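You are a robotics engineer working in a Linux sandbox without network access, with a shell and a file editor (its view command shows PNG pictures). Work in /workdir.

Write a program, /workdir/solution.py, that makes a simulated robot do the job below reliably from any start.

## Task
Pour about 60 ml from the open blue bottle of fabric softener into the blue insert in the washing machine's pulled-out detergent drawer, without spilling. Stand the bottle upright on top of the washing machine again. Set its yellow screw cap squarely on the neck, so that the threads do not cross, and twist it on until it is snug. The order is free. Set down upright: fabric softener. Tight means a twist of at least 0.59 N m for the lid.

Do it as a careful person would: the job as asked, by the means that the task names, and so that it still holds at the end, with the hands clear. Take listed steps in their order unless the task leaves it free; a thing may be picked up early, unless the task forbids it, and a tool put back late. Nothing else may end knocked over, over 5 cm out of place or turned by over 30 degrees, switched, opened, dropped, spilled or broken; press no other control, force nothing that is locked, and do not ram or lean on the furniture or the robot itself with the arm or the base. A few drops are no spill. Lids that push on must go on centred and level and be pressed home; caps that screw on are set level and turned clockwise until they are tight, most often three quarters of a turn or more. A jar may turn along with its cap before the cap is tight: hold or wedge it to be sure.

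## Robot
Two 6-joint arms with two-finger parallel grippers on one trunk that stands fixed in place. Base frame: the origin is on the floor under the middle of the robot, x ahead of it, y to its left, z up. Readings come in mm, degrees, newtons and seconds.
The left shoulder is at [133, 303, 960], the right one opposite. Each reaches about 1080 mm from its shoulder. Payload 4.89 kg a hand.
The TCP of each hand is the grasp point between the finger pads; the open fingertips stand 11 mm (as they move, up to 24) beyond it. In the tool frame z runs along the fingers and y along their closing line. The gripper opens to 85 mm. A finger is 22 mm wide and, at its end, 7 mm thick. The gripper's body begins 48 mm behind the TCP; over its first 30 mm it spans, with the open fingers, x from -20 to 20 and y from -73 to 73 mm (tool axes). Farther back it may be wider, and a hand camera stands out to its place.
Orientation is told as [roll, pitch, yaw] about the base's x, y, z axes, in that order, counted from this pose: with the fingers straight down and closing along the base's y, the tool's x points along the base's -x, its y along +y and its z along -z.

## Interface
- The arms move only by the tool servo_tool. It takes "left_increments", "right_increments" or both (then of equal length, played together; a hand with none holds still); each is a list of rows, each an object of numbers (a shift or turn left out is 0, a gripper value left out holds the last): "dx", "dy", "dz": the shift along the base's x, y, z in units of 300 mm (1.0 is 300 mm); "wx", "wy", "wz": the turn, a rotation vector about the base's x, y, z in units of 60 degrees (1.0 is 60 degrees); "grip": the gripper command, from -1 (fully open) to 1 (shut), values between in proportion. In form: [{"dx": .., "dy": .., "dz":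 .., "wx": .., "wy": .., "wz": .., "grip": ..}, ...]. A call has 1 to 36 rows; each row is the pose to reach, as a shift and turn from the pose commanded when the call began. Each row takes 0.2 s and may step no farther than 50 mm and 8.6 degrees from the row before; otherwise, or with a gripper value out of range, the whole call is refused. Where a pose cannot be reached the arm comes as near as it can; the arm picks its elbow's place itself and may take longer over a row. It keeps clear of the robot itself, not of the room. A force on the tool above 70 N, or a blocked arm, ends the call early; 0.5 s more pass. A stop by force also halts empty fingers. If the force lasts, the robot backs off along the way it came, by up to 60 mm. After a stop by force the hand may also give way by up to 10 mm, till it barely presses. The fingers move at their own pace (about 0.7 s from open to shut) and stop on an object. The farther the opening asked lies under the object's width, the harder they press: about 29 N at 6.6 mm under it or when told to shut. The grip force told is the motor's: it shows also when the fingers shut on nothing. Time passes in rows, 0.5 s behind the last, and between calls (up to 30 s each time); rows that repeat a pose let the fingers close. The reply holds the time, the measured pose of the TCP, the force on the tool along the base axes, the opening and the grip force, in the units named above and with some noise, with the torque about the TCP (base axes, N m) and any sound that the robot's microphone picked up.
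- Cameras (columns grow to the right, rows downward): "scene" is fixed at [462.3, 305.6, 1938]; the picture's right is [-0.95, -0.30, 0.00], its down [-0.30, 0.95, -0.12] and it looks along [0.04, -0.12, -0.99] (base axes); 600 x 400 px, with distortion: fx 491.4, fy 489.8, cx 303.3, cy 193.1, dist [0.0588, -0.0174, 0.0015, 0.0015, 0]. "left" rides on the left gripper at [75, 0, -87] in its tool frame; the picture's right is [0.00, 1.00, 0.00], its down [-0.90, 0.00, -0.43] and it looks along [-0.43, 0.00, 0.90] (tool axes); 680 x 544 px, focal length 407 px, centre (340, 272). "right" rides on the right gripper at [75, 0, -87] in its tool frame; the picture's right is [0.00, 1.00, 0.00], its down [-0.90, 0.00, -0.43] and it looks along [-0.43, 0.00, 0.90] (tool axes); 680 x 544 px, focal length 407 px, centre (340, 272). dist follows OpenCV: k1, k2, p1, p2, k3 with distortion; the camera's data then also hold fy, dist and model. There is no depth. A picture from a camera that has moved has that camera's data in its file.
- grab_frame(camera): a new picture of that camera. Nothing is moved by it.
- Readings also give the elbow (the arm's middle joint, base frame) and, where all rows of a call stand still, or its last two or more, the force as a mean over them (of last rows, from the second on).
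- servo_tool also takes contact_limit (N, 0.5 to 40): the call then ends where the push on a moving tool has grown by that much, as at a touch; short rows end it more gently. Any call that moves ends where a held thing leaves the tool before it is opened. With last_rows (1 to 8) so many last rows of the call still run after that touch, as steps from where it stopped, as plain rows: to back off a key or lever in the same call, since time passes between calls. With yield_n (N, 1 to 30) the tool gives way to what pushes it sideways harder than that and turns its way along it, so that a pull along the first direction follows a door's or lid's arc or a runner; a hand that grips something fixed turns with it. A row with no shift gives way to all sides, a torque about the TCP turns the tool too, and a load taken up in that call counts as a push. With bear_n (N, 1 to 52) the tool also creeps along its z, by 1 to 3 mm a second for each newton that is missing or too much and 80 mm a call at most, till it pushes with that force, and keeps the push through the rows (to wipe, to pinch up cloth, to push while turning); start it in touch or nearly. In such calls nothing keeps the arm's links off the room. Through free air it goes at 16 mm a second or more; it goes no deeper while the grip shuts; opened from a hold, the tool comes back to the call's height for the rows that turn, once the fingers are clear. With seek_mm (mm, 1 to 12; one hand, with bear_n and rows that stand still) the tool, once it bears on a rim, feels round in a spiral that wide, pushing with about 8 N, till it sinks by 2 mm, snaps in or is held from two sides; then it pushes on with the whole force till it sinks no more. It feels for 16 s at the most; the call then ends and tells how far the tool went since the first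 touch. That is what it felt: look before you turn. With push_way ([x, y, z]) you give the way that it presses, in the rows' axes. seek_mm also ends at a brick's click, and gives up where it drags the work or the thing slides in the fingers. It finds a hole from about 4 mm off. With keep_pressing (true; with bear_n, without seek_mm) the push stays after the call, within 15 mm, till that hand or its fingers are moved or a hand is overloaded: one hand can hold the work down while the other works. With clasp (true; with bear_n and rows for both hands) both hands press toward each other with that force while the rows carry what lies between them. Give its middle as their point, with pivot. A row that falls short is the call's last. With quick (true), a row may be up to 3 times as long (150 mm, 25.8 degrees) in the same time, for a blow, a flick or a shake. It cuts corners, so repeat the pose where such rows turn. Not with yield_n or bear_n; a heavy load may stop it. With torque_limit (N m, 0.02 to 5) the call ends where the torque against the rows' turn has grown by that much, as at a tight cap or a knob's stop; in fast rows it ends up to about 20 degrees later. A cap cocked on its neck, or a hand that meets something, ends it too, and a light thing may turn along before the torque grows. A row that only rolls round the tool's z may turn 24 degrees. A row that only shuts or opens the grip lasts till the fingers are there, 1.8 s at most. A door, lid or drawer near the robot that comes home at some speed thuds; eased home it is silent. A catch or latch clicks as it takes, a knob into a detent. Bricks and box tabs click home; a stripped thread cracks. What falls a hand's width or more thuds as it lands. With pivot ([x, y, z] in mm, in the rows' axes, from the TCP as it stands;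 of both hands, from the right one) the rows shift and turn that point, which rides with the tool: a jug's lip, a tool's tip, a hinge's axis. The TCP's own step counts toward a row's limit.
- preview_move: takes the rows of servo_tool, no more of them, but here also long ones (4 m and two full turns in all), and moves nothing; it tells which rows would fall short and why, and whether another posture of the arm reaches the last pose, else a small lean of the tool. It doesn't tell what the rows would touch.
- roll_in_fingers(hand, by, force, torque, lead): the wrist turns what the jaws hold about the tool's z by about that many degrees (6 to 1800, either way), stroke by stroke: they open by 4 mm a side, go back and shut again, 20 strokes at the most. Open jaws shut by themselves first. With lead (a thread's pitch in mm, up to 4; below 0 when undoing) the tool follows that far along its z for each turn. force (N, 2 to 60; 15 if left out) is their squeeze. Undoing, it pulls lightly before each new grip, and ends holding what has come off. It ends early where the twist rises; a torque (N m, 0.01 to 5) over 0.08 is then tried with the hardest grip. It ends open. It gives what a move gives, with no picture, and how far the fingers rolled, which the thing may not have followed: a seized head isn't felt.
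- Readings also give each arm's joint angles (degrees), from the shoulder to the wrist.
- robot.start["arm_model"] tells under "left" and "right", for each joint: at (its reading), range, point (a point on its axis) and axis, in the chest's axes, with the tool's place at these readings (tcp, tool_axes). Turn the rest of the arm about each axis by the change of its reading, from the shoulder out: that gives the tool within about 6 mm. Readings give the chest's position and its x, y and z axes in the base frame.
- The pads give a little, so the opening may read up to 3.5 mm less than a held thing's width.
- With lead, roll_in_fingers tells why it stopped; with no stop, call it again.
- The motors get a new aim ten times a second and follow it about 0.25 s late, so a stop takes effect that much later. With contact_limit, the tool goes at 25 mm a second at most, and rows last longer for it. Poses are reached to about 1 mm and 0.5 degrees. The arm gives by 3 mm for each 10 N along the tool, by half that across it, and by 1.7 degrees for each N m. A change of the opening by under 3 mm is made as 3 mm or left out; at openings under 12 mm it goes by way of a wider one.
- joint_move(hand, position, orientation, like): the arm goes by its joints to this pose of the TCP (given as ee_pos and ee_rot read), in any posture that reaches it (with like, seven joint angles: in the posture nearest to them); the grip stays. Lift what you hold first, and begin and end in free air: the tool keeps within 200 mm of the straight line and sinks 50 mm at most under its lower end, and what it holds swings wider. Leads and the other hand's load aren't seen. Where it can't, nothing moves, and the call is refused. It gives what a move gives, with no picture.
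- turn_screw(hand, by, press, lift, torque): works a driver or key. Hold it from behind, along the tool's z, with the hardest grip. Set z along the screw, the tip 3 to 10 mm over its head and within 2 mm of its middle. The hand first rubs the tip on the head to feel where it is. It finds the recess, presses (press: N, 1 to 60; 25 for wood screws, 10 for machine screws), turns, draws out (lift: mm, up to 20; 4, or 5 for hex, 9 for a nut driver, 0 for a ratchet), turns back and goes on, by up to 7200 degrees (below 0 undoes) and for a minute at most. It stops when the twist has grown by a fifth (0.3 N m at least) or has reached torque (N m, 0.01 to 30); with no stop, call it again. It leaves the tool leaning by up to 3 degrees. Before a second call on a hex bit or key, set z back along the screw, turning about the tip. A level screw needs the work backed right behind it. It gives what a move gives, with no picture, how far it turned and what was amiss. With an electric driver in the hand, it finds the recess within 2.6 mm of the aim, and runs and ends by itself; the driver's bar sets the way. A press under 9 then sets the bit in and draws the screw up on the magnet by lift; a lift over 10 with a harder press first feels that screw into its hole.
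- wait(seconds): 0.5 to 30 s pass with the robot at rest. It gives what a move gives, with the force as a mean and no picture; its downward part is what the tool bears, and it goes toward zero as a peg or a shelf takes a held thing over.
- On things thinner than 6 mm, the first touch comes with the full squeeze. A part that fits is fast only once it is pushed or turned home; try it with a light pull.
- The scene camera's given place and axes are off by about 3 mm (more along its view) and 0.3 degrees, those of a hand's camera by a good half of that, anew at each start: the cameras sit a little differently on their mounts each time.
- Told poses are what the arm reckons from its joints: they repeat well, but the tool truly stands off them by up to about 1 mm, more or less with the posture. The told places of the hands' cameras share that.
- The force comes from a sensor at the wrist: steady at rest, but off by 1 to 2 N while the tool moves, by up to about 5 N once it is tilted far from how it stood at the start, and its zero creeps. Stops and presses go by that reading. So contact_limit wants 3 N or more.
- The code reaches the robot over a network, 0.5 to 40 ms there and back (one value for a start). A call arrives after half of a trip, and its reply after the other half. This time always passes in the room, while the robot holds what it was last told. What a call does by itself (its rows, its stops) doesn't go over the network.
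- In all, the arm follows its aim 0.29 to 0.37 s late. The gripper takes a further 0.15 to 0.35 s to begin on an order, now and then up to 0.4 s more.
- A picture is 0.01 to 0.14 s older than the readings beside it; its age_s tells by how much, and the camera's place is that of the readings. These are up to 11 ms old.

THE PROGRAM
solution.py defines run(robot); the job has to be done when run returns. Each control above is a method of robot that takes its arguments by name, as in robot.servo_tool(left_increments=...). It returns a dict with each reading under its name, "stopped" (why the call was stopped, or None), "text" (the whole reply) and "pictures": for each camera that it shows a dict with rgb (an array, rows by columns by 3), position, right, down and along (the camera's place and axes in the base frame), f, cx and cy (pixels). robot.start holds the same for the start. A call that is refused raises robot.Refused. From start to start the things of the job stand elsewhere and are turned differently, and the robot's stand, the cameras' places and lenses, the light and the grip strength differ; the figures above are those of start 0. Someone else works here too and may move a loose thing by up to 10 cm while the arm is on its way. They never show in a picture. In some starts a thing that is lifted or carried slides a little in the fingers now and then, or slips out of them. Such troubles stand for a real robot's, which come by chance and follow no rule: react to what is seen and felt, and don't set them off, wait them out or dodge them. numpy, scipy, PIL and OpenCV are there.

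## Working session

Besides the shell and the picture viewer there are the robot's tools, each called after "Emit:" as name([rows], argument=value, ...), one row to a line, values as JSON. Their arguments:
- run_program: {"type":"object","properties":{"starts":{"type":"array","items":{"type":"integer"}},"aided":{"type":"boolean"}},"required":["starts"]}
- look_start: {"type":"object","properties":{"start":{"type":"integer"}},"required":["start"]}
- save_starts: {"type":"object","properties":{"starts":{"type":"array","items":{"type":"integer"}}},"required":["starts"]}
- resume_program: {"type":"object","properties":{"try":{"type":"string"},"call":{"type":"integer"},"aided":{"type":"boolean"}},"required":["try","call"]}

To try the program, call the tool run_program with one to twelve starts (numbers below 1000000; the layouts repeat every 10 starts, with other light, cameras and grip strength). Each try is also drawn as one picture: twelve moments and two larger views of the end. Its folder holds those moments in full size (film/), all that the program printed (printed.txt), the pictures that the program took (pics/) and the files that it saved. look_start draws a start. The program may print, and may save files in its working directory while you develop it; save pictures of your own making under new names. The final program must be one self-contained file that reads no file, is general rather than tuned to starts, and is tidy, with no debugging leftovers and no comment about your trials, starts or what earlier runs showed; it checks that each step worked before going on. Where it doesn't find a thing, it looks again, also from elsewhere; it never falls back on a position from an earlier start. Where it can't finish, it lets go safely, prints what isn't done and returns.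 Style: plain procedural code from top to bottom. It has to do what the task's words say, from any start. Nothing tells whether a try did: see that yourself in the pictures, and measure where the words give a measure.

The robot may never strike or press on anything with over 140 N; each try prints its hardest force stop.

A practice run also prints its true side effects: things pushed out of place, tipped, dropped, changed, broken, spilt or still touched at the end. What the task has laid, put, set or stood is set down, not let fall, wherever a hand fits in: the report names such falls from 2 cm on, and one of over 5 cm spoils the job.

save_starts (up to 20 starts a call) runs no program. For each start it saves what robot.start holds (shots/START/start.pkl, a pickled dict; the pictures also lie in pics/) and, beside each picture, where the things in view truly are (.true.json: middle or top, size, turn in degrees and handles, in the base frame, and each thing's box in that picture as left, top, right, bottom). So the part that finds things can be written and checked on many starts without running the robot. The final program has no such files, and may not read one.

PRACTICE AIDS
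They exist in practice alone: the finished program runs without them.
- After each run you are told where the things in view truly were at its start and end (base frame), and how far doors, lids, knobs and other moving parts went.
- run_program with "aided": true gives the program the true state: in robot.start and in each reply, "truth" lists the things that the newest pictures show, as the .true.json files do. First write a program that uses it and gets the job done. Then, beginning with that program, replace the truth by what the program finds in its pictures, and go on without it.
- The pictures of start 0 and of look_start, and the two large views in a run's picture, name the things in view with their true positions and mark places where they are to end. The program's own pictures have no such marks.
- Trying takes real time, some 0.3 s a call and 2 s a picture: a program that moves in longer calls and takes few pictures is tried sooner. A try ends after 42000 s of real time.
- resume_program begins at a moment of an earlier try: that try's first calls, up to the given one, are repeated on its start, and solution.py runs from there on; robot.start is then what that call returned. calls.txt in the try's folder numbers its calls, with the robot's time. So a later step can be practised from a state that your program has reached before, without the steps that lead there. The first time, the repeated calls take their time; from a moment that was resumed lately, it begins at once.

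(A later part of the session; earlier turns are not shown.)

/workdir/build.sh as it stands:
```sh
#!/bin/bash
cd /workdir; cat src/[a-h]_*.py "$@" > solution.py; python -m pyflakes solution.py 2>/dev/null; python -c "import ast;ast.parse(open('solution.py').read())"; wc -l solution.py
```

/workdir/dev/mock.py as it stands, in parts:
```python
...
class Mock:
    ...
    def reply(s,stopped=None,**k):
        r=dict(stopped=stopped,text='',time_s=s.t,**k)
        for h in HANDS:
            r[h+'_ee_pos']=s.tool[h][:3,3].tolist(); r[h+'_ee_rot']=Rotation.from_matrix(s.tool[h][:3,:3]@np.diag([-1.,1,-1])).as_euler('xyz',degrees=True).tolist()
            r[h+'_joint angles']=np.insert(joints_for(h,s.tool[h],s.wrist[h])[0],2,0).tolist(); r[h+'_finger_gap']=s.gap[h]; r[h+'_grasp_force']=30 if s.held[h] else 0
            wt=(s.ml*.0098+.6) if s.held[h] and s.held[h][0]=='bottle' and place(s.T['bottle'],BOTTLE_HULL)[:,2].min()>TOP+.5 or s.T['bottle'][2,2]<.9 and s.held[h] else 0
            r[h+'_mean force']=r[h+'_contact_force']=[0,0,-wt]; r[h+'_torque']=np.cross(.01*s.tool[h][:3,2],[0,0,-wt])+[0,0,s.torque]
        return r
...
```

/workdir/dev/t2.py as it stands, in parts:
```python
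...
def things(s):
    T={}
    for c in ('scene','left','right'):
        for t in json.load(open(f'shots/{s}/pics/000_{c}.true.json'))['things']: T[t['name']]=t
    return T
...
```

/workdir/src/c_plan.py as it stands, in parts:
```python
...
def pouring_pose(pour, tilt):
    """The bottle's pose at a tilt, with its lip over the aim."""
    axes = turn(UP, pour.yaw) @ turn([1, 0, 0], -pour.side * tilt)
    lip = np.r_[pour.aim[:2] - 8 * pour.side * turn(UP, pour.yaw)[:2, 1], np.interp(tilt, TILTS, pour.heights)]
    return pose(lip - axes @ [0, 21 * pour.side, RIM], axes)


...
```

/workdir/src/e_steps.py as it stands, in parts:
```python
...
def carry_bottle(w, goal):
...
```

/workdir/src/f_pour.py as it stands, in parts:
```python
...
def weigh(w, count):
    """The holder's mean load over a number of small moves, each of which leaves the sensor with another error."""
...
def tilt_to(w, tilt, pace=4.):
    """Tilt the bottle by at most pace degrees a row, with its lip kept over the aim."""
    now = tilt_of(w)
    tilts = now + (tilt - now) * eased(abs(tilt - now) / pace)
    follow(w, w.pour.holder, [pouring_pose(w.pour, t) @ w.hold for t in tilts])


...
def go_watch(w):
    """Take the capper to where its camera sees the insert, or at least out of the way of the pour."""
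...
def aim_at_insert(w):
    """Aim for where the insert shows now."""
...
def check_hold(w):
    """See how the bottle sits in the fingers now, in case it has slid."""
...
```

```bash
cd /workdir && cat > dev/nopour.py <<'EOF'


def pour_into_insert(w):
    carry_bottle(w, pouring_pose(w.pour, 0))
    w.things['bottle'] = pouring_pose(w.pour, 0)
    go_watch(w)
    tilt = min(88.5 - (weigh(w, 3) - w.tare - 430) / 55, 92)
    safe = min(tilt - 20, 68)
    tilt_to(w, safe)
    w.gap = w.reply[w.pour.holder + '_finger_gap']
    aim_at_insert(w)
    check_hold(w)
    tilt_to(w, safe)
    weigh(w, 4)
    w.poured = 60.
EOF
./build.sh dev/trace.py dev/nopour.py
```

```text
1304 solution.py
```

Emit:
run_program(starts=[2,3,4,5], aided=true)

```text
start 2: the program ran to its end; ended at 193 s after 72 calls; force stops 0; side effects: none; picture: runs/017_start2/film.png
truly, at the start (base frame, mm): fabric softener middle [497.0, 192.0, 981.0], turned -97.0 degrees; detergent insert middle [455.0, 15.0, 766.0], turned 40.0 degrees; washing machine top top [640.0, 310.0, 850.0], turned -90.0 degrees
truly, at the end (base frame, mm): fabric softener middle [494.0, 202.0, 981.0], turned -152.0 degrees; detergent insert middle [455.0, 15.0, 766.0], turned 40.0 degrees; washing machine top top [640.0, 310.0, 850.0], turned -90.0 degrees; lid middle [494.0, 202.0, 1099.0], turned -7.0 degrees; washing machine detergent drawer middle [454.0, -33.0, 763.0], slid to 170.0 (shut 0.0, open 170.0); washing machine programme dial middle [633.0, 68.0, 779.0], turned to 0.0 degrees (shut 0.0, open 300.0); gall soap bottle cap middle [790.0, 309.0, 1019.0], turned -90.0 degrees
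truly, parts that move: washing machine detergent drawer slides from 0 (shut) to 170 (open) mm: 170 at the start, 170 to 170 on the way, 170 at the end; washing machine programme dial turns from 0 (shut) to 300 (open) degrees: 0 at the start, 0 to 0 on the way, 0 at the end; washing machine start key slides from 0 (shut) to 2 (open) mm: -0 at the start, -0 to -0 on the way, -0 at the end; washing machine power key slides from 0 (shut) to 2 (open) mm: -0 at the start, -0 to -0 on the way, -0 at the end; washing machine door turns from 0 (shut) to 125 (open) degrees: 0 at the start, 0 to 0 on the way, 0 at the end; tumble dryer programme dial turns from 0 (shut) to 210 (open) degrees: 0 at the start, 0 to 0 on the way, 0 at the end
54.8 weigh  -> 451.384 tilt 67.8 tare 3 gap 61.2
  73.9   servo right {'contact_limit': 4} p [472.9, 189.8, 960.8] F [-1.7, 2.3, -1.2] gap 61.2 | stopped in row 21 (right hand): the force on the tool changed by as much as was asked; the commanded pose now 
  75.4 set_grip ['right'] -> 85.300 
  75.4 stand_bottle  -> None 
  78.9 set_grip ['right'] -> 61.200 42.5
  85.0 has_stayed ['left', 'cap'] -> True <[798.4 216.6 850. ] yaw -4> share 1.00 fab[486.0, 198.0, 982.0]/-149.0/1 lid[800.0, 220.0, 868.0]/-90.0/0
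  86.8 has_stayed ['left', 'cap'] -> True <[798.8 216.7 850. ] yaw 3> share 1.00 fab[486.0, 198.0, 982.0]/-149.0/1 lid[800.0, 220.0, 868.0]/-90.0/0
  92.1 set_grip ['left'] -> 49.300 41.6
  97.5   servo left {'contact_limit': 4} p [818.8, 203.5, 878.2] F [-1.3, 0.8, 0.6] gap 49.3 | stopped in row 16 (left hand): the force on the tool changed by as much as was asked; the commanded pose now l
  99.0 set_grip ['left'] -> 85.300 
 101.2 move_over_top ['left', 'cap'] -> None 
 105.0 has_stayed ['left', 'cap'] -> True <[817.1 206.  850. ] yaw 30> share 0.66 fab[486.0, 198.0, 982.0]/-149.0/1 lid[821.0, 206.0, 868.0]/-97.0/0
 106.7 has_stayed ['left', 'cap'] -> True <[816.4 206.6 850. ] yaw 27> share 0.69 fab[486.0, 198.0, 982.0]/-149.0/1 lid[821.0, 206.0, 868.0]/-97.0/0
 112.0 set_grip ['left'] -> 49.300 42.9
 114.3 cap_in_hand  -> <[820.3 204.4 970.9] yaw 27> share 0.88 fab[486.0, 198.0, 982.0]/-149.0/1 lid[822.0, 205.0, 993.0]/-97.0/0
 114.3 take_cap  -> <[820.3 204.4 970.9] yaw 27> 
 118.8 cap_in_hand  -> <[ 515.2  183.3 1149.1] yaw 28> share 1.00 fab[486.0, 198.0, 982.0]/-149.0/1 lid[517.0, 184.0, 1170.0]/-97.0/0
 123.8   servo left {'bear_n': 8} p [479.9, 200.7, 1141.6] F [0.38, 0.25, 0.22] gap 49.3 | 
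 123.8 cap_in_hand  -> <[ 481.7  199.7 1111.2] yaw 27> share 0.88 fab[486.0, 198.0, 982.0]/-149.0/1 lid[484.0, 200.0, 1131.0]/-97.0/0
 143.1   servo left {'bear_n': 8, 'seek_mm': 4} p [480.7, 200.0, 1112.0] F [0.09, -0.9, 7.08] gap 49.3 | the left tool went since the first touch: [0.4, -0.2, 0.1]
 143.1 cap_in_hand  -> <[ 483.3  198.2 1081. ] yaw 27> share 1.00 fab[486.0, 198.0, 982.0]/-149.0/0 lid[485.0, 199.0, 1102.0]/-96.0/0
 143.1 seat_cap  -> True mouth [ 482.6  199.4 1087. ]
 176.0 set_grip ['left'] -> 49.600 43.8
 185.1 tighten_cap  -> True ([-0.01, 0.15, 0.73], [-0.22, 0.34, -1.23], [485.6, 200.0, 1111.9])
 186.6 set_grip ['left'] -> 85.300 
 190.4 set_grip ['right'] -> 85.300 
Done: about 60 ml poured, and the bottle stands closed on the machine.

start 3: the program ran to its end; ended at 191 s after 75 calls; force stops 0; side effects: none; picture: runs/017_start3/film.png
truly, at the start (base frame, mm): fabric softener middle [701.0, 348.0, 981.0], turned -5.0 degrees; detergent insert middle [526.0, -4.0, 766.0], turned 90.0 degrees; washing machine top top [690.0, 310.0, 850.0], turned -90.0 degrees
truly, at the end (base frame, mm): fabric softener middle [535.0, 198.0, 981.0], turned -129.0 degrees; detergent insert middle [526.0, -4.0, 766.0], turned 90.0 degrees; washing machine top top [690.0, 310.0, 850.0], turned -90.0 degrees; lid middle [535.0, 198.0, 1099.0], turned -4.0 degrees; washing machine detergent drawer middle [504.0, -33.0, 763.0], slid to 170.0 (shut 0.0, open 170.0); washing machine programme dial middle [683.0, 69.0, 779.0], turned to 0.0 degrees (shut 0.0, open 300.0)
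truly, parts that move: washing machine programme dial turns from 0 (shut) to 300 (open) degrees: 0 at the start, 0 to 0 on the way, 0 at the end; washing machine detergent drawer slides from 0 (shut) to 170 (open) mm: 170 at the start, 170 to 170 on the way, 170 at the end; washing machine start key slides from 0 (shut) to 2 (open) mm: -0 at the start, -0 to -0 on the way, -0 at the end; washing machine power key slides from 0 (shut) to 2 (open) mm: -0 at the start, -0 to -0 on the way, -0 at the end; washing machine door turns from 0 (shut) to 125 (open) degrees: 0 at the start, 0 to 0 on the way, 0 at the end; tumble dryer programme dial turns from 0 (shut) to 210 (open) degrees: 0 at the start, 0 to 0 on the way, 0 at the end
850.0, 220.0, 868.0]/-90.0/0
  49.8 has_stayed ['left', 'bottle'] -> True <[611.5 260.  850. ] yaw 39> share 0.97 fab[614.0, 263.0, 981.0]/-139.0/0 lid[850.0, 220.0, 868.0]/-90.0/0
  54.3 set_grip ['right'] -> 61.200 33.2
  54.3 take_bottle  -> None 
  72.4 weigh  -> 450.764 tilt 0.3 tare -29 gap 61.2
  78.5 aim_at_insert  -> None <[518.   -5.2 741. ] yaw 2> share 0.91
  78.5 check_hold  -> None share 0.75 lip error [ 2.4 -0.4 -6. ]fab[620.0, -103.0, 905.0]/-132.0/68 lid[850.0, 220.0, 868.0]/-90.0/0
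  85.5 weigh  -> 455.952 tilt 67.5 tare -29 gap 61.2
 105.8   servo right {'contact_limit': 4} p [526.6, 187.7, 958.5] F [0.8, 5.0, -1.2] gap 60.5 | stopped in row 4 (right hand): the force on the tool changed by as much as was asked; the commanded pose now l
 107.0 set_grip ['right'] -> 85.300 
 107.0 stand_bottle  -> None 
 110.1 set_grip ['right'] -> 61.200 33.2
 115.4 has_stayed ['left', 'cap'] -> True <[847.2 217.  850. ] yaw 9> share 0.66 fab[537.0, 199.0, 982.0]/-129.0/2 lid[850.0, 220.0, 868.0]/-90.0/0
 117.1 has_stayed ['left', 'cap'] -> True <[847.6 216.6 850. ] yaw 30> share 0.91 fab[537.0, 199.0, 982.0]/-129.0/2 lid[850.0, 220.0, 868.0]/-90.0/0
 122.4 set_grip ['left'] -> 49.600 33.7
 124.8 cap_in_hand  -> <[849.6 213.5 969.5] yaw 30> share 1.00 fab[537.0, 199.0, 982.0]/-129.0/2 lid[850.0, 217.0, 992.0]/-90.0/0
 124.8 take_cap  -> <[849.6 213.5 969.5] yaw 30> 
 129.1 cap_in_hand  -> <[ 566.1  181.2 1149.4] yaw 15> share 1.00 fab[537.0, 199.0, 982.0]/-129.0/2 lid[567.0, 185.0, 1171.0]/-100.0/0
 133.9   servo left {'bear_n': 8} p [537.7, 197.2, 1141.6] F [0.05, 0.62, 0.15] gap 49.6 | 
 133.9 cap_in_hand  -> <[ 537.3  193.7 1110.5] yaw 15> share 1.00 fab[537.0, 199.0, 982.0]/-129.0/2 lid[539.0, 197.0, 1131.0]/-100.0/0
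 140.5   servo left {'bear_n': 8, 'seek_mm': 4} p [538.5, 196.0, 1112.5] F [-0.46, 0.5, 5.13] gap 49.6 | the left tool went since the first touch: [0.8, -1.4, -29.0] / stopped in row 3 (left hand): it sank and bears again, or is held from two sides; the commanded pose is now th
 140.5 cap_in_hand  -> <[ 538.8  192.6 1080.6] yaw 15> share 1.00 fab[537.0, 198.0, 982.0]/-129.0/2 lid[540.0, 196.0, 1102.0]/-100.0/2
 140.5 seat_cap  -> True mouth [ 538.   193.6 1087. ]
 173.3 set_grip ['left'] -> 49.600 33.8
 183.6 tighten_cap  -> True ([-0.07, -0.07, 0.79], [-0.3, 0.31, -1.34], [539.3, 196.2, 1111.1])
 185.1 set_grip ['left'] -> 85.300 
 188.8 set_grip ['right'] -> 85.300 
Done: about 60 ml poured, and the bottle stands closed on the machine.

start 4: the program ran to its end; ended at 509 s after 269 calls; force stops 0; side effects: none; picture: runs/017_start4/film.png
truly, at the start (base frame, mm): fabric softener middle [527.0, 337.0, 981.0], turned 127.0 degrees; detergent insert middle [504.0, -8.0, 766.0], turned 0.0 degrees; washing machine top top [690.0, 310.0, 850.0], turned -90.0 degrees
truly, at the end (base frame, mm): fabric softener middle [527.0, 214.0, 981.0], turned 50.0 degrees; detergent insert middle [504.0, -8.0, 766.0], turned 0.0 degrees; lid middle [894.0, 225.0, 875.0], turned -90.0 degrees; gall soap bottle cap middle [722.0, 410.0, 1019.0], turned -90.0 degrees; washing machine detergent drawer middle [504.0, -33.0, 763.0], slid to 170.0 (shut 0.0, open 170.0); gall soap bottle middle [722.0, 410.0, 938.0], turned -90.0 degrees; washing machine programme dial middle [683.0, 68.0, 779.0], turned to 0.0 degrees (shut 0.0, open 300.0); washing machine start key middle [878.0, 77.0, 775.0], slid to -0.0 (shut 0.0, open 2.0); washing machine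 plug middle [995.0, 573.0, 1080.0], turned 0.0 degrees; tumble dryer plug middle [1090.0, 564.0, 1080.0], turned 0.0 degrees; washing machine cord middle [989.0, 555.0, 777.0]
truly, parts that move: washing machine programme dial turns from 0 (shut) to 300 (open) degrees: 0 at the start, 0 to 0 on the way, 0 at the end; washing machine detergent drawer slides from 0 (shut) to 170 (open) mm: 170 at the start, 170 to 170 on the way, 170 at the end; washing machine start key slides from 0 (shut) to 2 (open) mm: -0 at the start, -0 to -0 on the way, -0 at the end; washing machine power key slides from 0 (shut) to 2 (open) mm: -0 at the start, -0 to -0 on the way, -0 at the end; washing machine door turns from 0 (shut) to 125 (open) degrees: 0 at the start, 0 to 0 on the way, 0 at the end; tumble dryer programme dial turns from 0 (shut) to 210 (open) degrees: 0 at the start, 0 to 0 on the way, 0 at the end
6.8 survey  -> None {'insert': '<[501.6  -6.9 741. ] yaw 2>', 'bottle': '<[525.7 220.9 850. ] yaw 49>', 'cap': '<[896.2 233.1 850. ] yaw 12>', 'soap': '<[721.9 413.5 850. ] yaw 9>'}
 466.8 choose_pour  -> right yaw 45 side 1 wrist -1 aim [501.6  -6.9] lip 868 
 475.1 has_stayed ['left', 'bottle'] -> True <[525.7 214.2 850. ] yaw 46> share 0.75 fab[527.0, 214.0, 981.0]/50.0/0
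 480.7 flip_wrist ['right'] -> None 
 485.6 has_stayed ['left', 'bottle'] -> True <[526.  214.4 850. ] yaw 47> share 0.94 fab[527.0, 214.0, 981.0]/50.0/0
 485.6 has_stayed ['left', 'bottle'] -> True <[525.8 214.7 850. ] yaw 47> share 0.94 fab[527.0, 214.0, 981.0]/50.0/0
 487.6 has_stayed ['left', 'bottle'] -> True <[525.9 214.7 850. ] yaw 48> share 0.94 fab[527.0, 214.0, 981.0]/50.0/0 lid[894.0, 225.0, 875.0]/-90.0/90
 492.0 set_grip ['right'] -> 61.200 30.8
 492.0 take_bottle  -> None 
 495.8 has_stayed ['left', 'cap'] -> False <[896.2 233.1 850. ] yaw 12> share 0.53 fab[526.0, 215.0, 982.0]/50.0/1 lid[894.0, 225.0, 875.0]/-90.0/90
 495.8 find ['cap'] -> True 
 496.8 has_stayed ['left', 'cap'] -> False <[899.2 230.6 850. ] yaw -174> share 0.53 fab[526.0, 215.0, 982.0]/50.0/1 lid[894.0, 225.0, 875.0]/-90.0/90
 496.8 find ['cap'] -> True 
 497.7 has_stayed ['left', 'cap'] -> False <[899.4 230.9 850. ] yaw -174> share 0.53 fab[526.0, 215.0, 982.0]/50.0/1 lid[894.0, 225.0, 875.0]/-90.0/90
 497.7 find ['cap'] -> True 
 498.7 has_stayed ['left', 'cap'] -> False <[899.2 230.6 850. ] yaw 138> share 0.53 fab[526.0, 215.0, 982.0]/50.0/1 lid[894.0, 225.0, 875.0]/-90.0/90
 498.7 find ['cap'] -> True 
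 499.7 has_stayed ['left', 'cap'] -> False <[899.2 230.7 850. ] yaw -150> share 0.53 fab[526.0, 215.0, 982.0]/50.0/1 lid[894.0, 225.0, 875.0]/-90.0/90
 499.7 find ['cap'] -> True 
 499.7 take_cap FAILED Trouble('cannot find the cap standing on the machine')
A step failed: cannot find the cap standing on the machine.
 500.6 set_grip ['left'] -> 84.800 
The left hand could not let go: the left hand fell short of its goal.
 503.4 set_grip ['right'] -> 85.200 
 505.6 flip_wrist FAILED Trouble('the left hand has no room to make way')
 505.6 find FAILED Trouble('the left hand has no room to make way')
 505.6 survey FAILED Trouble('the left hand has no room to make way')
A step failed: the left hand has no room to make way.
 507.3 set_grip ['left'] -> 84.800 
The left hand could not let go: the left hand fell short of its goal.
 509.2 set_grip ['right'] -> 85.200 
Not done: the cap is not screwed on tight.

start 5: the program ran to its end; ended at 186 s after 94 calls; force stops 0; side effects: none; picture: runs/017_start5/film.png
truly, at the start (base frame, mm): fabric softener middle [571.0, 129.0, 981.0], turned 14.0 degrees; detergent insert middle [454.0, -8.0, 766.0], turned 0.0 degrees; washing machine top top [640.0, 310.0, 850.0], turned -90.0 degrees; gall soap bottle cap middle [674.0, 410.0, 1019.0], turned -90.0 degrees
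truly, at the end (base frame, mm): fabric softener middle [484.0, 205.0, 981.0], turned 40.0 degrees; detergent insert middle [454.0, -8.0, 766.0], turned 0.0 degrees; washing machine top top [640.0, 310.0, 850.0], turned -90.0 degrees; gall soap bottle cap middle [674.0, 410.0, 1019.0], turned -90.0 degrees; gall soap bottle middle [674.0, 410.0, 938.0], turned -90.0 degrees
truly, parts that move: washing machine detergent drawer slides from 0 (shut) to 170 (open) mm: 170 at the start, 170 to 170 on the way, 170 at the end; washing machine programme dial turns from 0 (shut) to 300 (open) degrees: 0 at the start, 0 to 0 on the way, 0 at the end; washing machine start key slides from 0 (shut) to 2 (open) mm: -0 at the start, -0 to -0 on the way, -0 at the end; washing machine power key slides from 0 (shut) to 2 (open) mm: -0 at the start, -0 to -0 on the way, -0 at the end; washing machine door turns from 0 (shut) to 125 (open) degrees: 0 at the start, 0 to 0 on the way, 0 at the end; tumble dryer programme dial turns from 0 (shut) to 210 (open) degrees: 0 at the start, 0 to 0 on the way, 0 at the end
: the held thing left the tool; the commanded pose is now the measured one
A step failed: stopped in row 9 (left hand): the held thing left the tool; the commanded pose is now the measured one.
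  95.4 set_grip ['left'] -> 85.100 
  96.6 set_grip ['right'] -> 85.100 
 105.7 flip_wrist ['right'] -> None 
 106.5 find ['bottle'] -> True 
 106.5 survey  -> None {'insert': '<[452.7 -10.6 741. ] yaw 1>', 'bottle': '<[491.7 205.4 850. ] yaw 42>', 'cap': '<[699.6 350.  850. ] yaw -7>', 'soap': '<[686.6 403.6 850. ] yaw -41>'}
 106.5 choose_pour FAILED Trouble('found no way to reach both the bottle and the insert')
A step failed: found no way to reach both the bottle and the insert.
 119.8 set_grip ['left'] -> 85.100 
 120.6 set_grip ['right'] -> 85.100 
 120.6 survey  -> None {'insert': '<[452.7 -10.6 741. ] yaw 1>', 'bottle': '<[484.3 203.1 850. ] yaw -140>', 'cap': '<[695.3 349.1 850. ] yaw 174>', 'soap': '<[672.1 410.5 850. ] yaw 4>'}
 120.6 choose_pour FAILED Trouble('found no way to reach both the bottle and the insert')
A step failed: found no way to reach both the bottle and the insert.
 133.6 set_grip ['left'] -> 85.100 
 134.4 set_grip ['right'] -> 85.100 
 134.4 survey  -> None {'insert': '<[452.7 -10.6 741. ] yaw 1>', 'bottle': '<[491.7 205.4 850. ] yaw 42>', 'cap': '<[701.8 348.9 850. ] yaw 129>', 'soap': '<[672.7 410.8 850. ] yaw 33>'}
 134.4 choose_pour  -> right yaw 45 side 1 wrist -1 aim [452.7 -10.6] lip 868 
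 146.7 has_stayed ['left', 'bottle'] -> True <[482.4 202.4 850. ] yaw 35> share 0.81 
 151.5 flip_wrist ['right'] -> None 
 154.3 has_stayed ['left', 'bottle'] -> True <[482.4 202.3 850. ] yaw 36> share 0.81 
 156.1 has_stayed ['left', 'bottle'] -> True <[482.3 202.2 850. ] yaw 36> share 0.81 
 160.4 set_grip ['right'] -> 61.200 34.7
 160.4 take_bottle  -> None 
 160.4 take_cap FAILED Trouble('cannot reach the cap')
A step failed: cannot reach the cap.
 161.5 set_grip ['left'] -> 85.100 
 162.9 set_grip ['right'] -> 85.100 
 171.8 flip_wrist ['right'] -> None 
 172.6 find ['soap'] -> True 
 172.6 survey  -> None {'insert': '<[452.7 -10.6 741. ] yaw 1>', 'bottle': '<[491.7 205.4 850. ] yaw 42>', 'cap': '<[701.8 348.9 850. ] yaw 141>', 'soap': '<[671.3 409.3 850. ] yaw 14>'}
 172.6 choose_pour FAILED Trouble('found no way to reach both the bottle and the insert')
A step failed: found no way to reach both the bottle and the insert.
 185.6 set_grip ['right'] -> 85.100 
 186.4 set_grip ['left'] -> 85.100 
Not done: the cap is not screwed on tight.
```

```bash
cd /workdir && cut -c1-260 runs/017_start4/printed.txt | head -120
```

```text
   0.0 survey  -> None {'insert': '<[502.5  -1.9 741. ] yaw 93>', 'bottle': '<[524.9 344.2 850. ] yaw 129>', 'cap': '<[848.7 228.5 850. ] yaw -12>', 'soap': '<[722.4 412.1 850. ] yaw 8>'}
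   0.0 choose_pour  -> right yaw 45 side 1 wrist -1 aim [502.5  -1.9] lip 868 
   7.6 has_stayed ['left', 'bottle'] -> True <[525.9 337.5 850. ] yaw 130> share 1.00 fab[527.0, 337.0, 981.0]/127.0/0
   9.5 has_stayed ['left', 'bottle'] -> True <[525.7 337.4 850. ] yaw 130> share 0.94 fab[527.0, 337.0, 981.0]/127.0/0 lid[850.0, 220.0, 868.0]/-90.0/0
  14.8 set_grip ['left'] -> 42.000 31.1
  26.0   servo left {'contact_limit': 4} p [526.8, 318.6, 1103.9] F [-0.1, 0.0, -2.4] gap 42.0 | stopped in row 16 (left hand): the force on the tool changed by as much as was asked; the commanded pose now l
  27.5 set_grip ['left'] -> 85.200 
  29.8 move_over_top ['left', 'bottle'] -> None 
  34.0 has_stayed ['left', 'bottle'] -> True <[524.8 319.8 850. ] yaw 39> share 1.00 fab[526.0, 319.0, 981.0]/42.0/0
  38.8 flip_wrist ['right'] -> None 
  41.6 has_stayed ['left', 'bottle'] -> True <[524.8 319.9 850. ] yaw 39> share 1.00 fab[526.0, 319.0, 981.0]/42.0/0 lid[850.0, 220.0, 868.0]/-90.0/0
  43.5 has_stayed ['left', 'bottle'] -> True <[525.7 319.4 850. ] yaw 42> share 0.88 fab[526.0, 319.0, 981.0]/42.0/0 lid[850.0, 220.0, 868.0]/-90.0/0
  48.0 set_grip ['right'] -> 61.600 31.2
  48.0 take_bottle  -> None 
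  66.6 weigh  -> 421.860 tilt 0.2 tare -45 gap 61.2
  72.6 aim_at_insert  -> None <[501.6  -6.9 741. ] yaw 2> share 1.00
  72.6 check_hold  -> None share 0.75 lip error [5.6 0.2 3.8]fab[599.0, -99.0, 905.0]/47.0/68 lid[850.0, 220.0, 868.0]/-90.0/0
  79.4 weigh  -> 419.683 tilt 68.0 tare -45 gap 61.2
  98.2   servo right {'contact_limit': 4} p [518.6, 202.4, 957.1] F [-2.3, -0.9, -5.5] gap 60.5 | stopped in row 19 (right hand): the force on the tool changed by as much as was asked; the commanded pose now 
  99.6 set_grip ['right'] -> 84.800 
  99.6 stand_bottle  -> None 
 102.6 set_grip ['right'] -> 61.200 31.6
 107.9 has_stayed ['left', 'cap'] -> True <[853.  219.9 850. ] yaw 34> share 0.66 fab[527.0, 211.0, 982.0]/49.0/0 lid[850.0, 220.0, 868.0]/-90.0/0
 109.6 has_stayed ['left', 'cap'] -> True <[850.3 219.9 850. ] yaw 42> share 0.88 fab[527.0, 211.0, 982.0]/49.0/0 lid[850.0, 220.0, 868.0]/-90.0/0
 114.8 set_grip ['left'] -> 49.700 31.3
 116.6   servo left {} p [852.3, 220.2, 988.5] F [-0.2, -0.3, -0.2] gap 19.6 | stopped in row 7 (left hand): the held thing left the tool; the commanded pose is now the measured one
 116.6 take_cap FAILED Trouble('stopped in row 7 (left hand): the held thing left the tool; the commanded pose is now the measured one')
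A step failed: stopped in row 7 (left hand): the held thing left the tool; the commanded pose is now the measured one.
 118.7 set_grip ['left'] -> 85.200 
 122.4 set_grip ['right'] -> 85.200 
 132.1 flip_wrist ['right'] -> None 
 133.0 find ['soap'] -> True 
 133.0 survey  -> None {'insert': '<[501.6  -6.9 741. ] yaw 2>', 'bottle': '<[525.9 219.5 850. ] yaw 48>', 'cap': '<[887.5 230.2 850. ] yaw 126>', 'soap': '<[723.2 412.8 850. ] yaw -7>'}
 133.0 choose_pour  -> right yaw 45 side 1 wrist -1 aim [501.6  -6.9] lip 868 
 142.8 has_stayed ['left', 'bottle'] -> True <[527.3 211.8 850. ] yaw 48> share 0.53 fab[527.0, 212.0, 981.0]/49.0/0
 147.1 flip_wrist ['right'] -> None 
 149.9 has_stayed ['left', 'bottle'] -> True <[525.6 209.8 850. ] yaw 46> share 0.00 fab[527.0, 212.0, 981.0]/49.0/0
 151.7 has_stayed ['left', 'bottle'] -> True <[525.5 210.2 850. ] yaw 45> share 0.00 fab[527.0, 212.0, 981.0]/49.0/0 lid[884.0, 223.0, 875.0]/-85.0/90
 155.9 set_grip ['right'] -> 61.200 31.4
 155.9 take_bottle  -> None 
 161.8 has_stayed ['left', 'cap'] -> True <[886.6 223.9 850. ] yaw -14> share 0.62 fab[527.0, 212.0, 982.0]/49.0/0 lid[884.0, 223.0, 875.0]/-85.0/90
 163.4 has_stayed ['left', 'cap'] -> True <[886.8 224.1 850. ] yaw -15> share 0.56 fab[527.0, 212.0, 982.0]/49.0/0 lid[884.0, 223.0, 875.0]/-85.0/90
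 168.6 set_grip ['left'] -> 50.800 32.1
 170.9 cap_in_hand  -> <[884.3 222.5 979.5] yaw -15> share 0.59 fab[527.0, 212.0, 982.0]/49.0/0 lid[884.0, 224.0, 999.0]/-86.0/89
 170.9 take_cap  -> <[884.3 222.5 979.5] yaw -15> 
 175.6 cap_in_hand  -> <[ 553.6  203.  1148.7] yaw -30> share 0.62 fab[527.0, 212.0, 982.0]/49.0/0 lid[557.0, 201.0, 1167.0]/-101.0/90
 180.1   servo left {'bear_n': 8} p [533.8, 209.5, 1141.7] F [-0.47, 0.13, 7.38] gap 50.8 | 
 180.1 cap_in_hand  -> <[ 528.2  211.3 1119.1] yaw -30> share 0.62 fab[527.0, 212.0, 982.0]/49.0/0 lid[532.0, 210.0, 1138.0]/-101.0/89
 196.9   servo left {'bear_n': 8, 'seek_mm': 4} p [534.1, 209.7, 1140.6] F [-0.31, 0.19, 8.12] gap 50.4 | the left tool went since the first touch: [0.3, 0.1, -1.2]
 196.9 cap_in_hand  -> <[ 527.6  211.3 1119.6] yaw -29> share 0.69 fab[528.0, 212.0, 982.0]/49.0/0 lid[532.0, 210.0, 1136.0]/-102.0/84
 196.9 seat_cap  -> False mouth [ 527.6  212.  1087. ]
 200.1 cap_in_hand  -> <[ 555.8  200.6 1147.2] yaw -30> share 0.56 fab[527.0, 212.0, 982.0]/49.0/0 lid[557.0, 201.0, 1167.0]/-103.0/84
 204.8   servo left {'bear_n': 8} p [531.9, 211.9, 1140.4] F [-0.19, -0.39, 6.12] gap 50.4 | 
 204.8 cap_in_hand  -> <[ 525.3  213.8 1119.2] yaw -30> share 0.69 fab[527.0, 213.0, 982.0]/49.0/0 lid[530.0, 213.0, 1136.0]/-103.0/85
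 221.6   servo left {'bear_n': 8, 'seek_mm': 6} p [531.0, 206.0, 1140.9] F [0.29, -0.49, 8.13] gap 50.1 | the left tool went since the first touch: [-0.8, -6.2, 0.5]
 221.6 cap_in_hand  -> <[ 532.1  205.8 1113.8] yaw -30> share 0.59 fab[526.0, 211.0, 982.0]/49.0/1 lid[529.0, 206.0, 1137.0]/-103.0/84
 221.6 seat_cap  -> False mouth [ 527.9  212.2 1087. ]
 224.9 cap_in_hand  -> <[ 555.5  201.2 1146.2] yaw -30> share 0.59 fab[527.0, 212.0, 982.0]/49.0/0 lid[557.0, 202.0, 1166.0]/-103.0/84
 229.3   servo left {'bear_n': 8} p [532.2, 211.1, 1140.2] F [-0.52, -0.32, 6.52] gap 50.1 | 
 229.3 cap_in_hand  -> <[ 525.6  213.  1118.9] yaw -30> share 0.69 fab[527.0, 213.0, 982.0]/49.0/0 lid[530.0, 212.0, 1136.0]/-104.0/84
 246.2   servo left {'bear_n': 8, 'seek_mm': 8} p [537.7, 210.2, 1140.3] F [0.08, -0.84, 8.05] gap 49.7 | the left tool went since the first touch: [5.8, -0.8, 0.3]
 246.2 cap_in_hand  -> <[ 531.9  212.1 1119. ] yaw -30> share 0.62 fab[529.0, 212.0, 982.0]/49.0/1 lid[536.0, 211.0, 1136.0]/-104.0/83
 246.2 seat_cap  -> False mouth [ 528.3  212.1 1087. ]
 249.4 cap_in_hand  -> <[ 555.9  200.3 1146.8] yaw -30> share 0.59 fab[527.0, 212.0, 982.0]/49.0/0 lid[557.0, 201.0, 1167.0]/-104.0/84
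 254.0   servo left {'bear_n': 8} p [530.8, 211.3, 1140.3] F [-0.23, -0.6, 6.37] gap 49.7 | 
 254.0 cap_in_hand  -> <[ 525.2  213.5 1118.7] yaw -30> share 0.62 fab[527.0, 213.0, 982.0]/49.0/0 lid[529.0, 212.0, 1136.0]/-104.0/85
 270.9   servo left {'bear_n': 8, 'seek_mm': 10} p [536.9, 210.8, 1140.5] F [0.51, -1.11, 7.9] gap 49.7 | the left tool went since the first touch: [5.7, -0.7, 0.1]
 270.9 cap_in_hand  -> <[ 533.4  211.  1116.6] yaw -30> share 0.59 fab[528.0, 212.0, 982.0]/49.0/1 lid[535.0, 211.0, 1136.0]/-105.0/84
 270.9 seat_cap  -> False mouth [ 528.2  212.5 1087. ]
A step failed: the cap does not take the thread.
 283.3   servo left {'contact_limit': 4} p [890.3, 225.0, 880.5] F [-0.1, -0.3, 0.3] gap 49.7 | stopped in row 12 (left hand): the force on the tool changed by as much as was asked; the commanded pose now l
 284.5   servo left {'contact_limit': 4} p [890.3, 225.0, 880.5] F [0.1, -0.3, 0.4] gap 49.7 | stopped in row 3 (left hand): the force on the tool changed by as much as was asked; the commanded pose now li
 284.5 put_back ['left'] -> None 
 285.9 set_grip ['left'] -> 85.200 
 289.5 set_grip ['right'] -> 85.200 
 296.9 flip_wrist ['right'] -> None 
 298.6 find ['soap'] -> True 
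 298.6 survey  -> None {'insert': '<[501.6  -6.9 741. ] yaw 2>', 'bottle': '<[525.8 220.1 850. ] yaw 48>', 'cap': '<[889.4 234.3 850. ] yaw 6>', 'soap': '<[721.7 413.  850. ] yaw 23>'}
 298.6 choose_pour  -> right yaw 45 side 1 wrist -1 aim [501.6  -6.9] lip 868 
 306.4 has_stayed ['left', 'bottle'] -> True <[525.8 213.9 850. ] yaw 44> share 0.81 fab[527.0, 212.0, 981.0]/49.0/0
 312.0 flip_wrist ['right'] -> None 
 317.0 has_stayed ['left', 'bottle'] -> True <[526.2 213.1 850. ] yaw 47> share 0.94 fab[527.0, 212.0, 981.0]/49.0/0
 317.0 has_stayed ['left', 'bottle'] -> True <[526.3 213.1 850. ] yaw 47> share 0.91 fab[527.0, 212.0, 981.0]/49.0/0
 318.9 has_stayed ['left', 'bottle'] -> True <[526.2 213.2 850. ] yaw 47> share 0.94 fab[527.0, 212.0, 981.0]/49.0/0 lid[889.0, 224.0, 875.0]/-91.0/90
 323.3 set_grip ['right'] -> 61.200 31.2
 323.3 take_bottle  -> None 
 327.0 has_stayed ['left', 'cap'] -> False <[889.4 234.3 850. ] yaw 6> share 0.53 fab[527.0, 213.0, 982.0]/49.0/0 lid[889.0, 224.0, 875.0]/-91.0/90
 327.0 find ['cap'] -> True 
 327.9 has_stayed ['left', 'cap'] -> False <[891.4 225.4 850. ] yaw -33> share 0.50 fab[527.0, 213.0, 982.0]/49.0/0 lid[889.0, 224.0, 875.0]/-91.0/90
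 327.9 find ['cap'] -> True 
 328.9 has_stayed ['left', 'cap'] -> False <[890.  224.9 850. ] yaw 6> share 0.53 fab[527.0, 214.0, 982.0]/49.0/0 lid[889.0, 224.0, 875.0]/-91.0/90
 328.9 find ['cap'] -> True 
 329.8 has_stayed ['left', 'cap'] -> True <[890.9 225.9 850. ] yaw -31> share 0.62 fab[527.0, 214.0, 982.0]/49.0/0 lid[889.0, 224.0, 875.0]/-91.0/90
 331.5 has_stayed ['left', 'cap'] -> True <[892.  224.6 850. ] yaw 27> share 0.56 fab[527.0, 213.0, 981.0]/49.0/0 lid[889.0, 224.0, 875.0]/-91.0/90
 336.7 set_grip ['left'] -> 49.100 31.3
 339.0 cap_in_hand  -> <[886.6 225.6 980.9] yaw 27> share 0.56 fab[527.0, 214.0, 982.0]/49.0/0 lid[888.0, 226.0, 1000.0]/-90.0/89
 339.0 take_cap  -> <[886.6 225.6 980.9] yaw 27> 
 343.7 cap_in_hand  -> <[ 555.9  205.2 1145.4] yaw 13> share 0.59 fab[527.0, 214.0, 982.0]/49.0/0 lid[557.0, 206.0, 1167.0]/-104.0/89
 348.3   servo left {'bear_n': 8} p [531.4, 212.8, 1141.2] F [-0.61, -0.26, 6.45] gap 49.1 | 
 348.3 cap_in_hand  -> <[ 526.7  213.3 1116.6] yaw 12> share 0.62 fab[527.0, 214.0, 982.0]/49.0/0 lid[528.0, 214.0, 1137.0]/-105.0/89
 365.2   servo left {'bear_n': 8, 'seek_mm': 4} p [531.8, 212.4, 1141.1] F [0.11, -1.03, 8.13] gap 49.1 | the left tool went since the first touch: [0.4, -0.7, 0.0]
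 365.2 cap_in_hand  -> <[ 527.3  212.7 1116.5] yaw 12> share 0.62 fab[527.0, 214.0, 982.0]/49.0/0 lid[528.0, 213.0, 1137.0]/-105.0/89
 365.2 seat_cap  -> False mouth [ 527.   213.9 1087. ]
 368.3 cap_in_hand  -> <[ 552.9  205.8 1148.7] yaw 12> share 0.59 fab[527.0, 214.0, 981.0]/49.0/0 lid[557.0, 205.0, 1167.0]/-105.0/89
 372.8   servo left {'bear_n': 8} p [535.1, 211.6, 1141.3] F [-0.21, -0.42, 6.52] gap 49.1 | 
 372.8 cap_in_hand  -> <[ 530.7  212.6 1117.3] yaw 12> share 0.62 fab[527.0, 214.0, 981.0]/49.0/0 lid[532.0, 213.0, 1138.0]/-105.0/89
 389.7   servo left {'bear_n': 8, 'seek_mm': 6} p [541.2, 209.8, 1141.1] F [1.02, -1.17, 8.11] gap 49.1 | the left tool went since the first touch: [5.9, -2.1, -0.2]
 389.7 cap_in_hand  -> <[ 536.8  209.9 1116.2] yaw 12> share 0.66 fab[527.0, 213.0, 982.0]/49.0/0 lid[538.0, 211.0, 1137.0]/-105.0/89
 389.7 seat_cap  -> False mouth [ 527.5  213.9 1087. ]
 392.8 cap_in_hand  -> <[ 553.   206.1 1148.1] yaw 12> share 0.62 fab[527.0, 214.0, 982.0]/50.0/0 lid[557.0, 205.0, 1166.0]/-105.0/89
 397.2   servo left {'bear_n': 8} p [535.2, 211.4, 1141.2] F [-0.46, -0.53, 7.36] gap 49.1 | 
 397.2 cap_in_hand  -> <[ 530.4  212.2 1116.8] yaw 12> share 0.62 fab[527.0, 214.0, 981.0]/50.0/0 lid[531.0, 212.0, 1137.0]/-105.0/89
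 414.1   servo left {'bear_n': 8, 'seek_mm': 8} p [536.1, 217.4, 1140.8] F [1.1, -1.52, 8.14] gap 49.1 | the left tool went since the first touch: [1.4, 6.0, -0.2]
 414.1 cap_in_hand  -> <[ 532.   218.1 1117. ] yaw 12> share 0.56 fab[526.0, 215.0, 982.0]/50.0/0 lid[533.0, 218.0, 1137.0]/-105.0/89
 414.1 seat_cap  -> False mouth [ 526.9  214.4 1087. ]
 417.2 cap_in_hand  -> <[ 557.   204.4 1145.6] yaw 12> share 0.56 fab[527.0, 214.0, 982.0]/50.0/0 lid[557.0, 205.0, 1167.0]/-105.0/89
 421.9   servo left {'bear_n': 8} p [531.3, 213.5, 1139.6] F [-1.01, -0.43, 5.92] gap 49.1 | 
 421.9 cap_in_hand  -> <[ 525.8  214.9 1117.7] yaw 12> share 0.59 fab[527.0, 214.0, 982.0]/50.0/0 lid[528.0, 214.0, 1137.0]/-105.0/89
 438.8   servo left {'bear_n': 8, 'seek_mm': 10} p [530.7, 207.4, 1140.4] F [-0.49, -0.97, 8.32] gap 49.1 | the left tool went since the first touch: [-0.7, -6.0, 0.6]
 438.8 cap_in_hand  -> <[ 525.6  208.3 1116.8] yaw 12> share 0.62 fab[526.0, 213.0, 982.0]/50.0/1 lid[527.0, 208.0, 1138.0]/-105.0/88
```

```bash
cd /workdir && cut -c1-260 runs/017_start5/printed.txt | head -50; echo; cut -c1-260 runs/017_start2/printed.txt | head -20;  echo; cut -c1-260 runs/017_start3/printed.txt | head -16
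```

```text
   0.0 survey  -> None {'insert': '<[454.8 -12.9 741. ] yaw -0>', 'bottle': '<[570.2 130.8 850. ] yaw 8>', 'cap': '<[799.7 216.8 850. ] yaw 85>', 'soap': '<[675.8 409.4 850. ] yaw -7>'}
   0.0 choose_pour  -> right yaw 45 side 1 wrist -1 aim [454.8 -12.9] lip 868 
   7.6 has_stayed ['left', 'bottle'] -> True <[569.4 127.1 850. ] yaw 14> share 0.97 fab[571.0, 129.0, 981.0]/14.0/0 lid[800.0, 220.0, 868.0]/-90.0/0
  15.0 flip_wrist ['right'] -> None 
  20.0 has_stayed ['left', 'bottle'] -> True <[570.1 126.4 850. ] yaw 15> share 0.91 fab[571.0, 129.0, 981.0]/14.0/0 lid[800.0, 220.0, 868.0]/-90.0/0
  20.0 has_stayed ['left', 'bottle'] -> True <[570.  126.4 850. ] yaw 15> share 0.91 fab[571.0, 129.0, 981.0]/14.0/0 lid[800.0, 220.0, 868.0]/-90.0/0
  21.9 has_stayed ['left', 'bottle'] -> True <[570.  126.3 850. ] yaw 16> share 1.00 fab[571.0, 129.0, 981.0]/14.0/0 lid[800.0, 220.0, 868.0]/-90.0/0
  26.1 set_grip ['right'] -> 61.200 35.0
  26.1 take_bottle  -> None 
  41.1 weigh  -> 307.285 tilt 0.3 tare -98 gap 61.2
  47.1 aim_at_insert  -> None <[452.7 -10.6 741. ] yaw 1> share 1.00
  47.1 check_hold  -> None share 0.78 lip error [ 2.7 -0.3  0.9]fab[549.0, -107.0, 908.0]/45.0/66 lid[800.0, 220.0, 868.0]/-90.0/0
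  53.6 weigh  -> 290.198 tilt 67.9 tare -98 gap 59.9
  74.0   servo right {'contact_limit': 4} p [474.3, 194.5, 951.0] F [0.0, 3.9, -3.8] gap 58.9 | stopped in row 4 (right hand): the force on the tool changed by as much as was asked; the commanded pose now l
  75.4 set_grip ['right'] -> 85.100 
  75.4 stand_bottle  -> None 
  78.4 set_grip ['right'] -> 61.200 35.4
  82.7 has_stayed ['left', 'cap'] -> True <[800.4 218.6 850. ] yaw -87> share 0.72 fab[484.0, 204.0, 982.0]/40.0/0 lid[800.0, 220.0, 868.0]/-90.0/0
  84.3 has_stayed ['left', 'cap'] -> True <[800.4 219.  850. ] yaw 9> share 0.88 fab[484.0, 204.0, 982.0]/40.0/0 lid[800.0, 220.0, 868.0]/-90.0/0
  89.3 set_grip ['left'] -> 49.700 34.0
  91.5 cap_in_hand  -> <[802.6 217.5 972.4] yaw 9> share 0.94 fab[484.0, 204.0, 982.0]/40.0/0 lid[801.0, 219.0, 992.0]/-91.0/0
  91.5 take_cap  -> <[802.6 217.5 972.4] yaw 9> 
  93.8   servo left {} p [675.6, 207.8, 1079.0] F [-0.3, 0.4, 0.0] gap 8.5 | heard: thud / stopped in row 9 (left hand): the held thing left the tool; the commanded pose is now the measured one
A step failed: stopped in row 9 (left hand): the held thing left the tool; the commanded pose is now the measured one.
  95.4 set_grip ['left'] -> 85.100 
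  96.6 set_grip ['right'] -> 85.100 
 105.7 flip_wrist ['right'] -> None 
 106.5 find ['bottle'] -> True 
 106.5 survey  -> None {'insert': '<[452.7 -10.6 741. ] yaw 1>', 'bottle': '<[491.7 205.4 850. ] yaw 42>', 'cap': '<[699.6 350.  850. ] yaw -7>', 'soap': '<[686.6 403.6 850. ] yaw -41>'}
 106.5 choose_pour FAILED Trouble('found no way to reach both the bottle and the insert')
A step failed: found no way to reach both the bottle and the insert.
 119.8 set_grip ['left'] -> 85.100 
 120.6 set_grip ['right'] -> 85.100 
 120.6 survey  -> None {'insert': '<[452.7 -10.6 741. ] yaw 1>', 'bottle': '<[484.3 203.1 850. ] yaw -140>', 'cap': '<[695.3 349.1 850. ] yaw 174>', 'soap': '<[672.1 410.5 850. ] yaw 4>'}
 120.6 choose_pour FAILED Trouble('found no way to reach both the bottle and the insert')
A step failed: found no way to reach both the bottle and the insert.
 133.6 set_grip ['left'] -> 85.100 
 134.4 set_grip ['right'] -> 85.100 
 134.4 survey  -> None {'insert': '<[452.7 -10.6 741. ] yaw 1>', 'bottle': '<[491.7 205.4 850. ] yaw 42>', 'cap': '<[701.8 348.9 850. ] yaw 129>', 'soap': '<[672.7 410.8 850. ] yaw 33>'}
 134.4 choose_pour  -> right yaw 45 side 1 wrist -1 aim [452.7 -10.6] lip 868 
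 146.7 has_stayed ['left', 'bottle'] -> True <[482.4 202.4 850. ] yaw 35> share 0.81 
 151.5 flip_wrist ['right'] -> None 
 154.3 has_stayed ['left', 'bottle'] -> True <[482.4 202.3 850. ] yaw 36> share 0.81 
 156.1 has_stayed ['left', 'bottle'] -> True <[482.3 202.2 850. ] yaw 36> share 0.81 
 160.4 set_grip ['right'] -> 61.200 34.7
 160.4 take_bottle  -> None 
 160.4 take_cap FAILED Trouble('cannot reach the cap')
A step failed: cannot reach the cap.
 161.5 set_grip ['left'] -> 85.100 
 162.9 set_grip ['right'] -> 85.100 

   0.0 survey  -> None {'insert': '<[454.8  13.6 741. ] yaw 41>', 'bottle': '<[497.5 188.4 850. ] yaw 82>', 'cap': '<[800.3 215.7 850. ] yaw -22>', 'soap': '<[787.5 308.  850. ] yaw 0>'}
   0.0 choose_pour  -> right yaw 30 side 1 wrist -1 aim [454.8  13.6] lip 876 
  12.1 has_stayed ['left', 'bottle'] -> True <[493.6 191.3 850. ] yaw 82> share 0.88 fab[497.0, 192.0, 981.0]/-97.0/0
  15.2 flip_wrist ['right'] -> None 
  18.1 has_stayed ['left', 'bottle'] -> True <[493.7 191.4 850. ] yaw 82> share 0.88 fab[497.0, 192.0, 981.0]/-97.0/0 lid[800.0, 220.0, 868.0]/-90.0/0
  20.1 has_stayed ['left', 'bottle'] -> True <[493.6 191.4 850. ] yaw 82> share 0.88 fab[497.0, 192.0, 981.0]/-97.0/0 lid[800.0, 220.0, 868.0]/-90.0/0
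  24.6 set_grip ['right'] -> 61.200 42.4
  24.6 take_bottle  -> None 
  41.7 weigh  -> 456.142 tilt 0.1 tare 3 gap 61.2
  47.8 aim_at_insert  -> None <[450.5  13.5 741. ] yaw 40> share 0.88
  47.8 check_hold  -> None share 0.72 lip error [ 3.2  0.2 -3.1]fab[525.0, -104.0, 905.0]/-150.0/69 lid[800.0, 220.0, 868.0]/-90.0/0
  54.8 weigh  -> 451.384 tilt 67.8 tare 3 gap 61.2
  73.9   servo right {'contact_limit': 4} p [472.9, 189.8, 960.8] F [-1.7, 2.3, -1.2] gap 61.2 | stopped in row 21 (right hand): the force on the tool changed by as much as was asked; the commanded pose now 
  75.4 set_grip ['right'] -> 85.300 
  75.4 stand_bottle  -> None 
  78.9 set_grip ['right'] -> 61.200 42.5
  85.0 has_stayed ['left', 'cap'] -> True <[798.4 216.6 850. ] yaw -4> share 1.00 fab[486.0, 198.0, 982.0]/-149.0/1 lid[800.0, 220.0, 868.0]/-90.0/0
  86.8 has_stayed ['left', 'cap'] -> True <[798.8 216.7 850. ] yaw 3> share 1.00 fab[486.0, 198.0, 982.0]/-149.0/1 lid[800.0, 220.0, 868.0]/-90.0/0
  92.1 set_grip ['left'] -> 49.300 41.6
  97.5   servo left {'contact_limit': 4} p [818.8, 203.5, 878.2] F [-1.3, 0.8, 0.6] gap 49.3 | stopped in row 16 (left hand): the force on the tool changed by as much as was asked; the commanded pose now l

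   0.0 survey  -> None {'insert': '<[521.  -5. 741.] yaw 90>', 'bottle': '<[702.6 347.5 850. ] yaw 176>', 'cap': '<[852.2 220.3 850. ] yaw 31>', 'soap': '<[903.8 407.2 850. ] yaw 30>'}
   0.0 choose_pour  -> right yaw 45 side 1 wrist -1 aim [521.  -5.] lip 868 
   7.5 has_stayed ['left', 'bottle'] -> True <[698.5 344.7 850. ] yaw 175> share 0.94 fab[701.0, 348.0, 981.0]/-5.0/0 lid[850.0, 220.0, 868.0]/-90.0/0
   9.5 has_stayed ['left', 'bottle'] -> True <[698.2 344.8 850. ] yaw -4> share 0.94 fab[701.0, 348.0, 981.0]/-5.0/0 lid[850.0, 220.0, 868.0]/-90.0/0
  15.0 set_grip ['left'] -> 42.500 33.4
  30.4   servo left {'contact_limit': 4} p [612.8, 267.3, 1104.8] F [0.7, 0.3, -2.6] gap 42.2 | stopped in row 15 (left hand): the force on the tool changed by as much as was asked; the commanded pose now l
  31.9 set_grip ['left'] -> 85.300 
  34.1 move_over_top ['left', 'bottle'] -> None 
  40.4 has_stayed ['left', 'bottle'] -> True <[611.5 260.  850. ] yaw 39> share 0.94 fab[614.0, 263.0, 981.0]/-139.0/0 lid[850.0, 220.0, 868.0]/-90.0/0
  45.0 flip_wrist ['right'] -> None 
  47.9 has_stayed ['left', 'bottle'] -> True <[611.6 260.  850. ] yaw 39> share 0.91 fab[614.0, 263.0, 981.0]/-139.0/0 lid[850.0, 220.0, 868.0]/-90.0/0
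  49.8 has_stayed ['left', 'bottle'] -> True <[611.5 260.  850. ] yaw 39> share 0.97 fab[614.0, 263.0, 981.0]/-139.0/0 lid[850.0, 220.0, 868.0]/-90.0/0
  54.3 set_grip ['right'] -> 61.200 33.2
  54.3 take_bottle  -> None 
  72.4 weigh  -> 450.764 tilt 0.3 tare -29 gap 61.2
  78.5 aim_at_insert  -> None <[518.   -5.2 741. ] yaw 2> share 0.91
```

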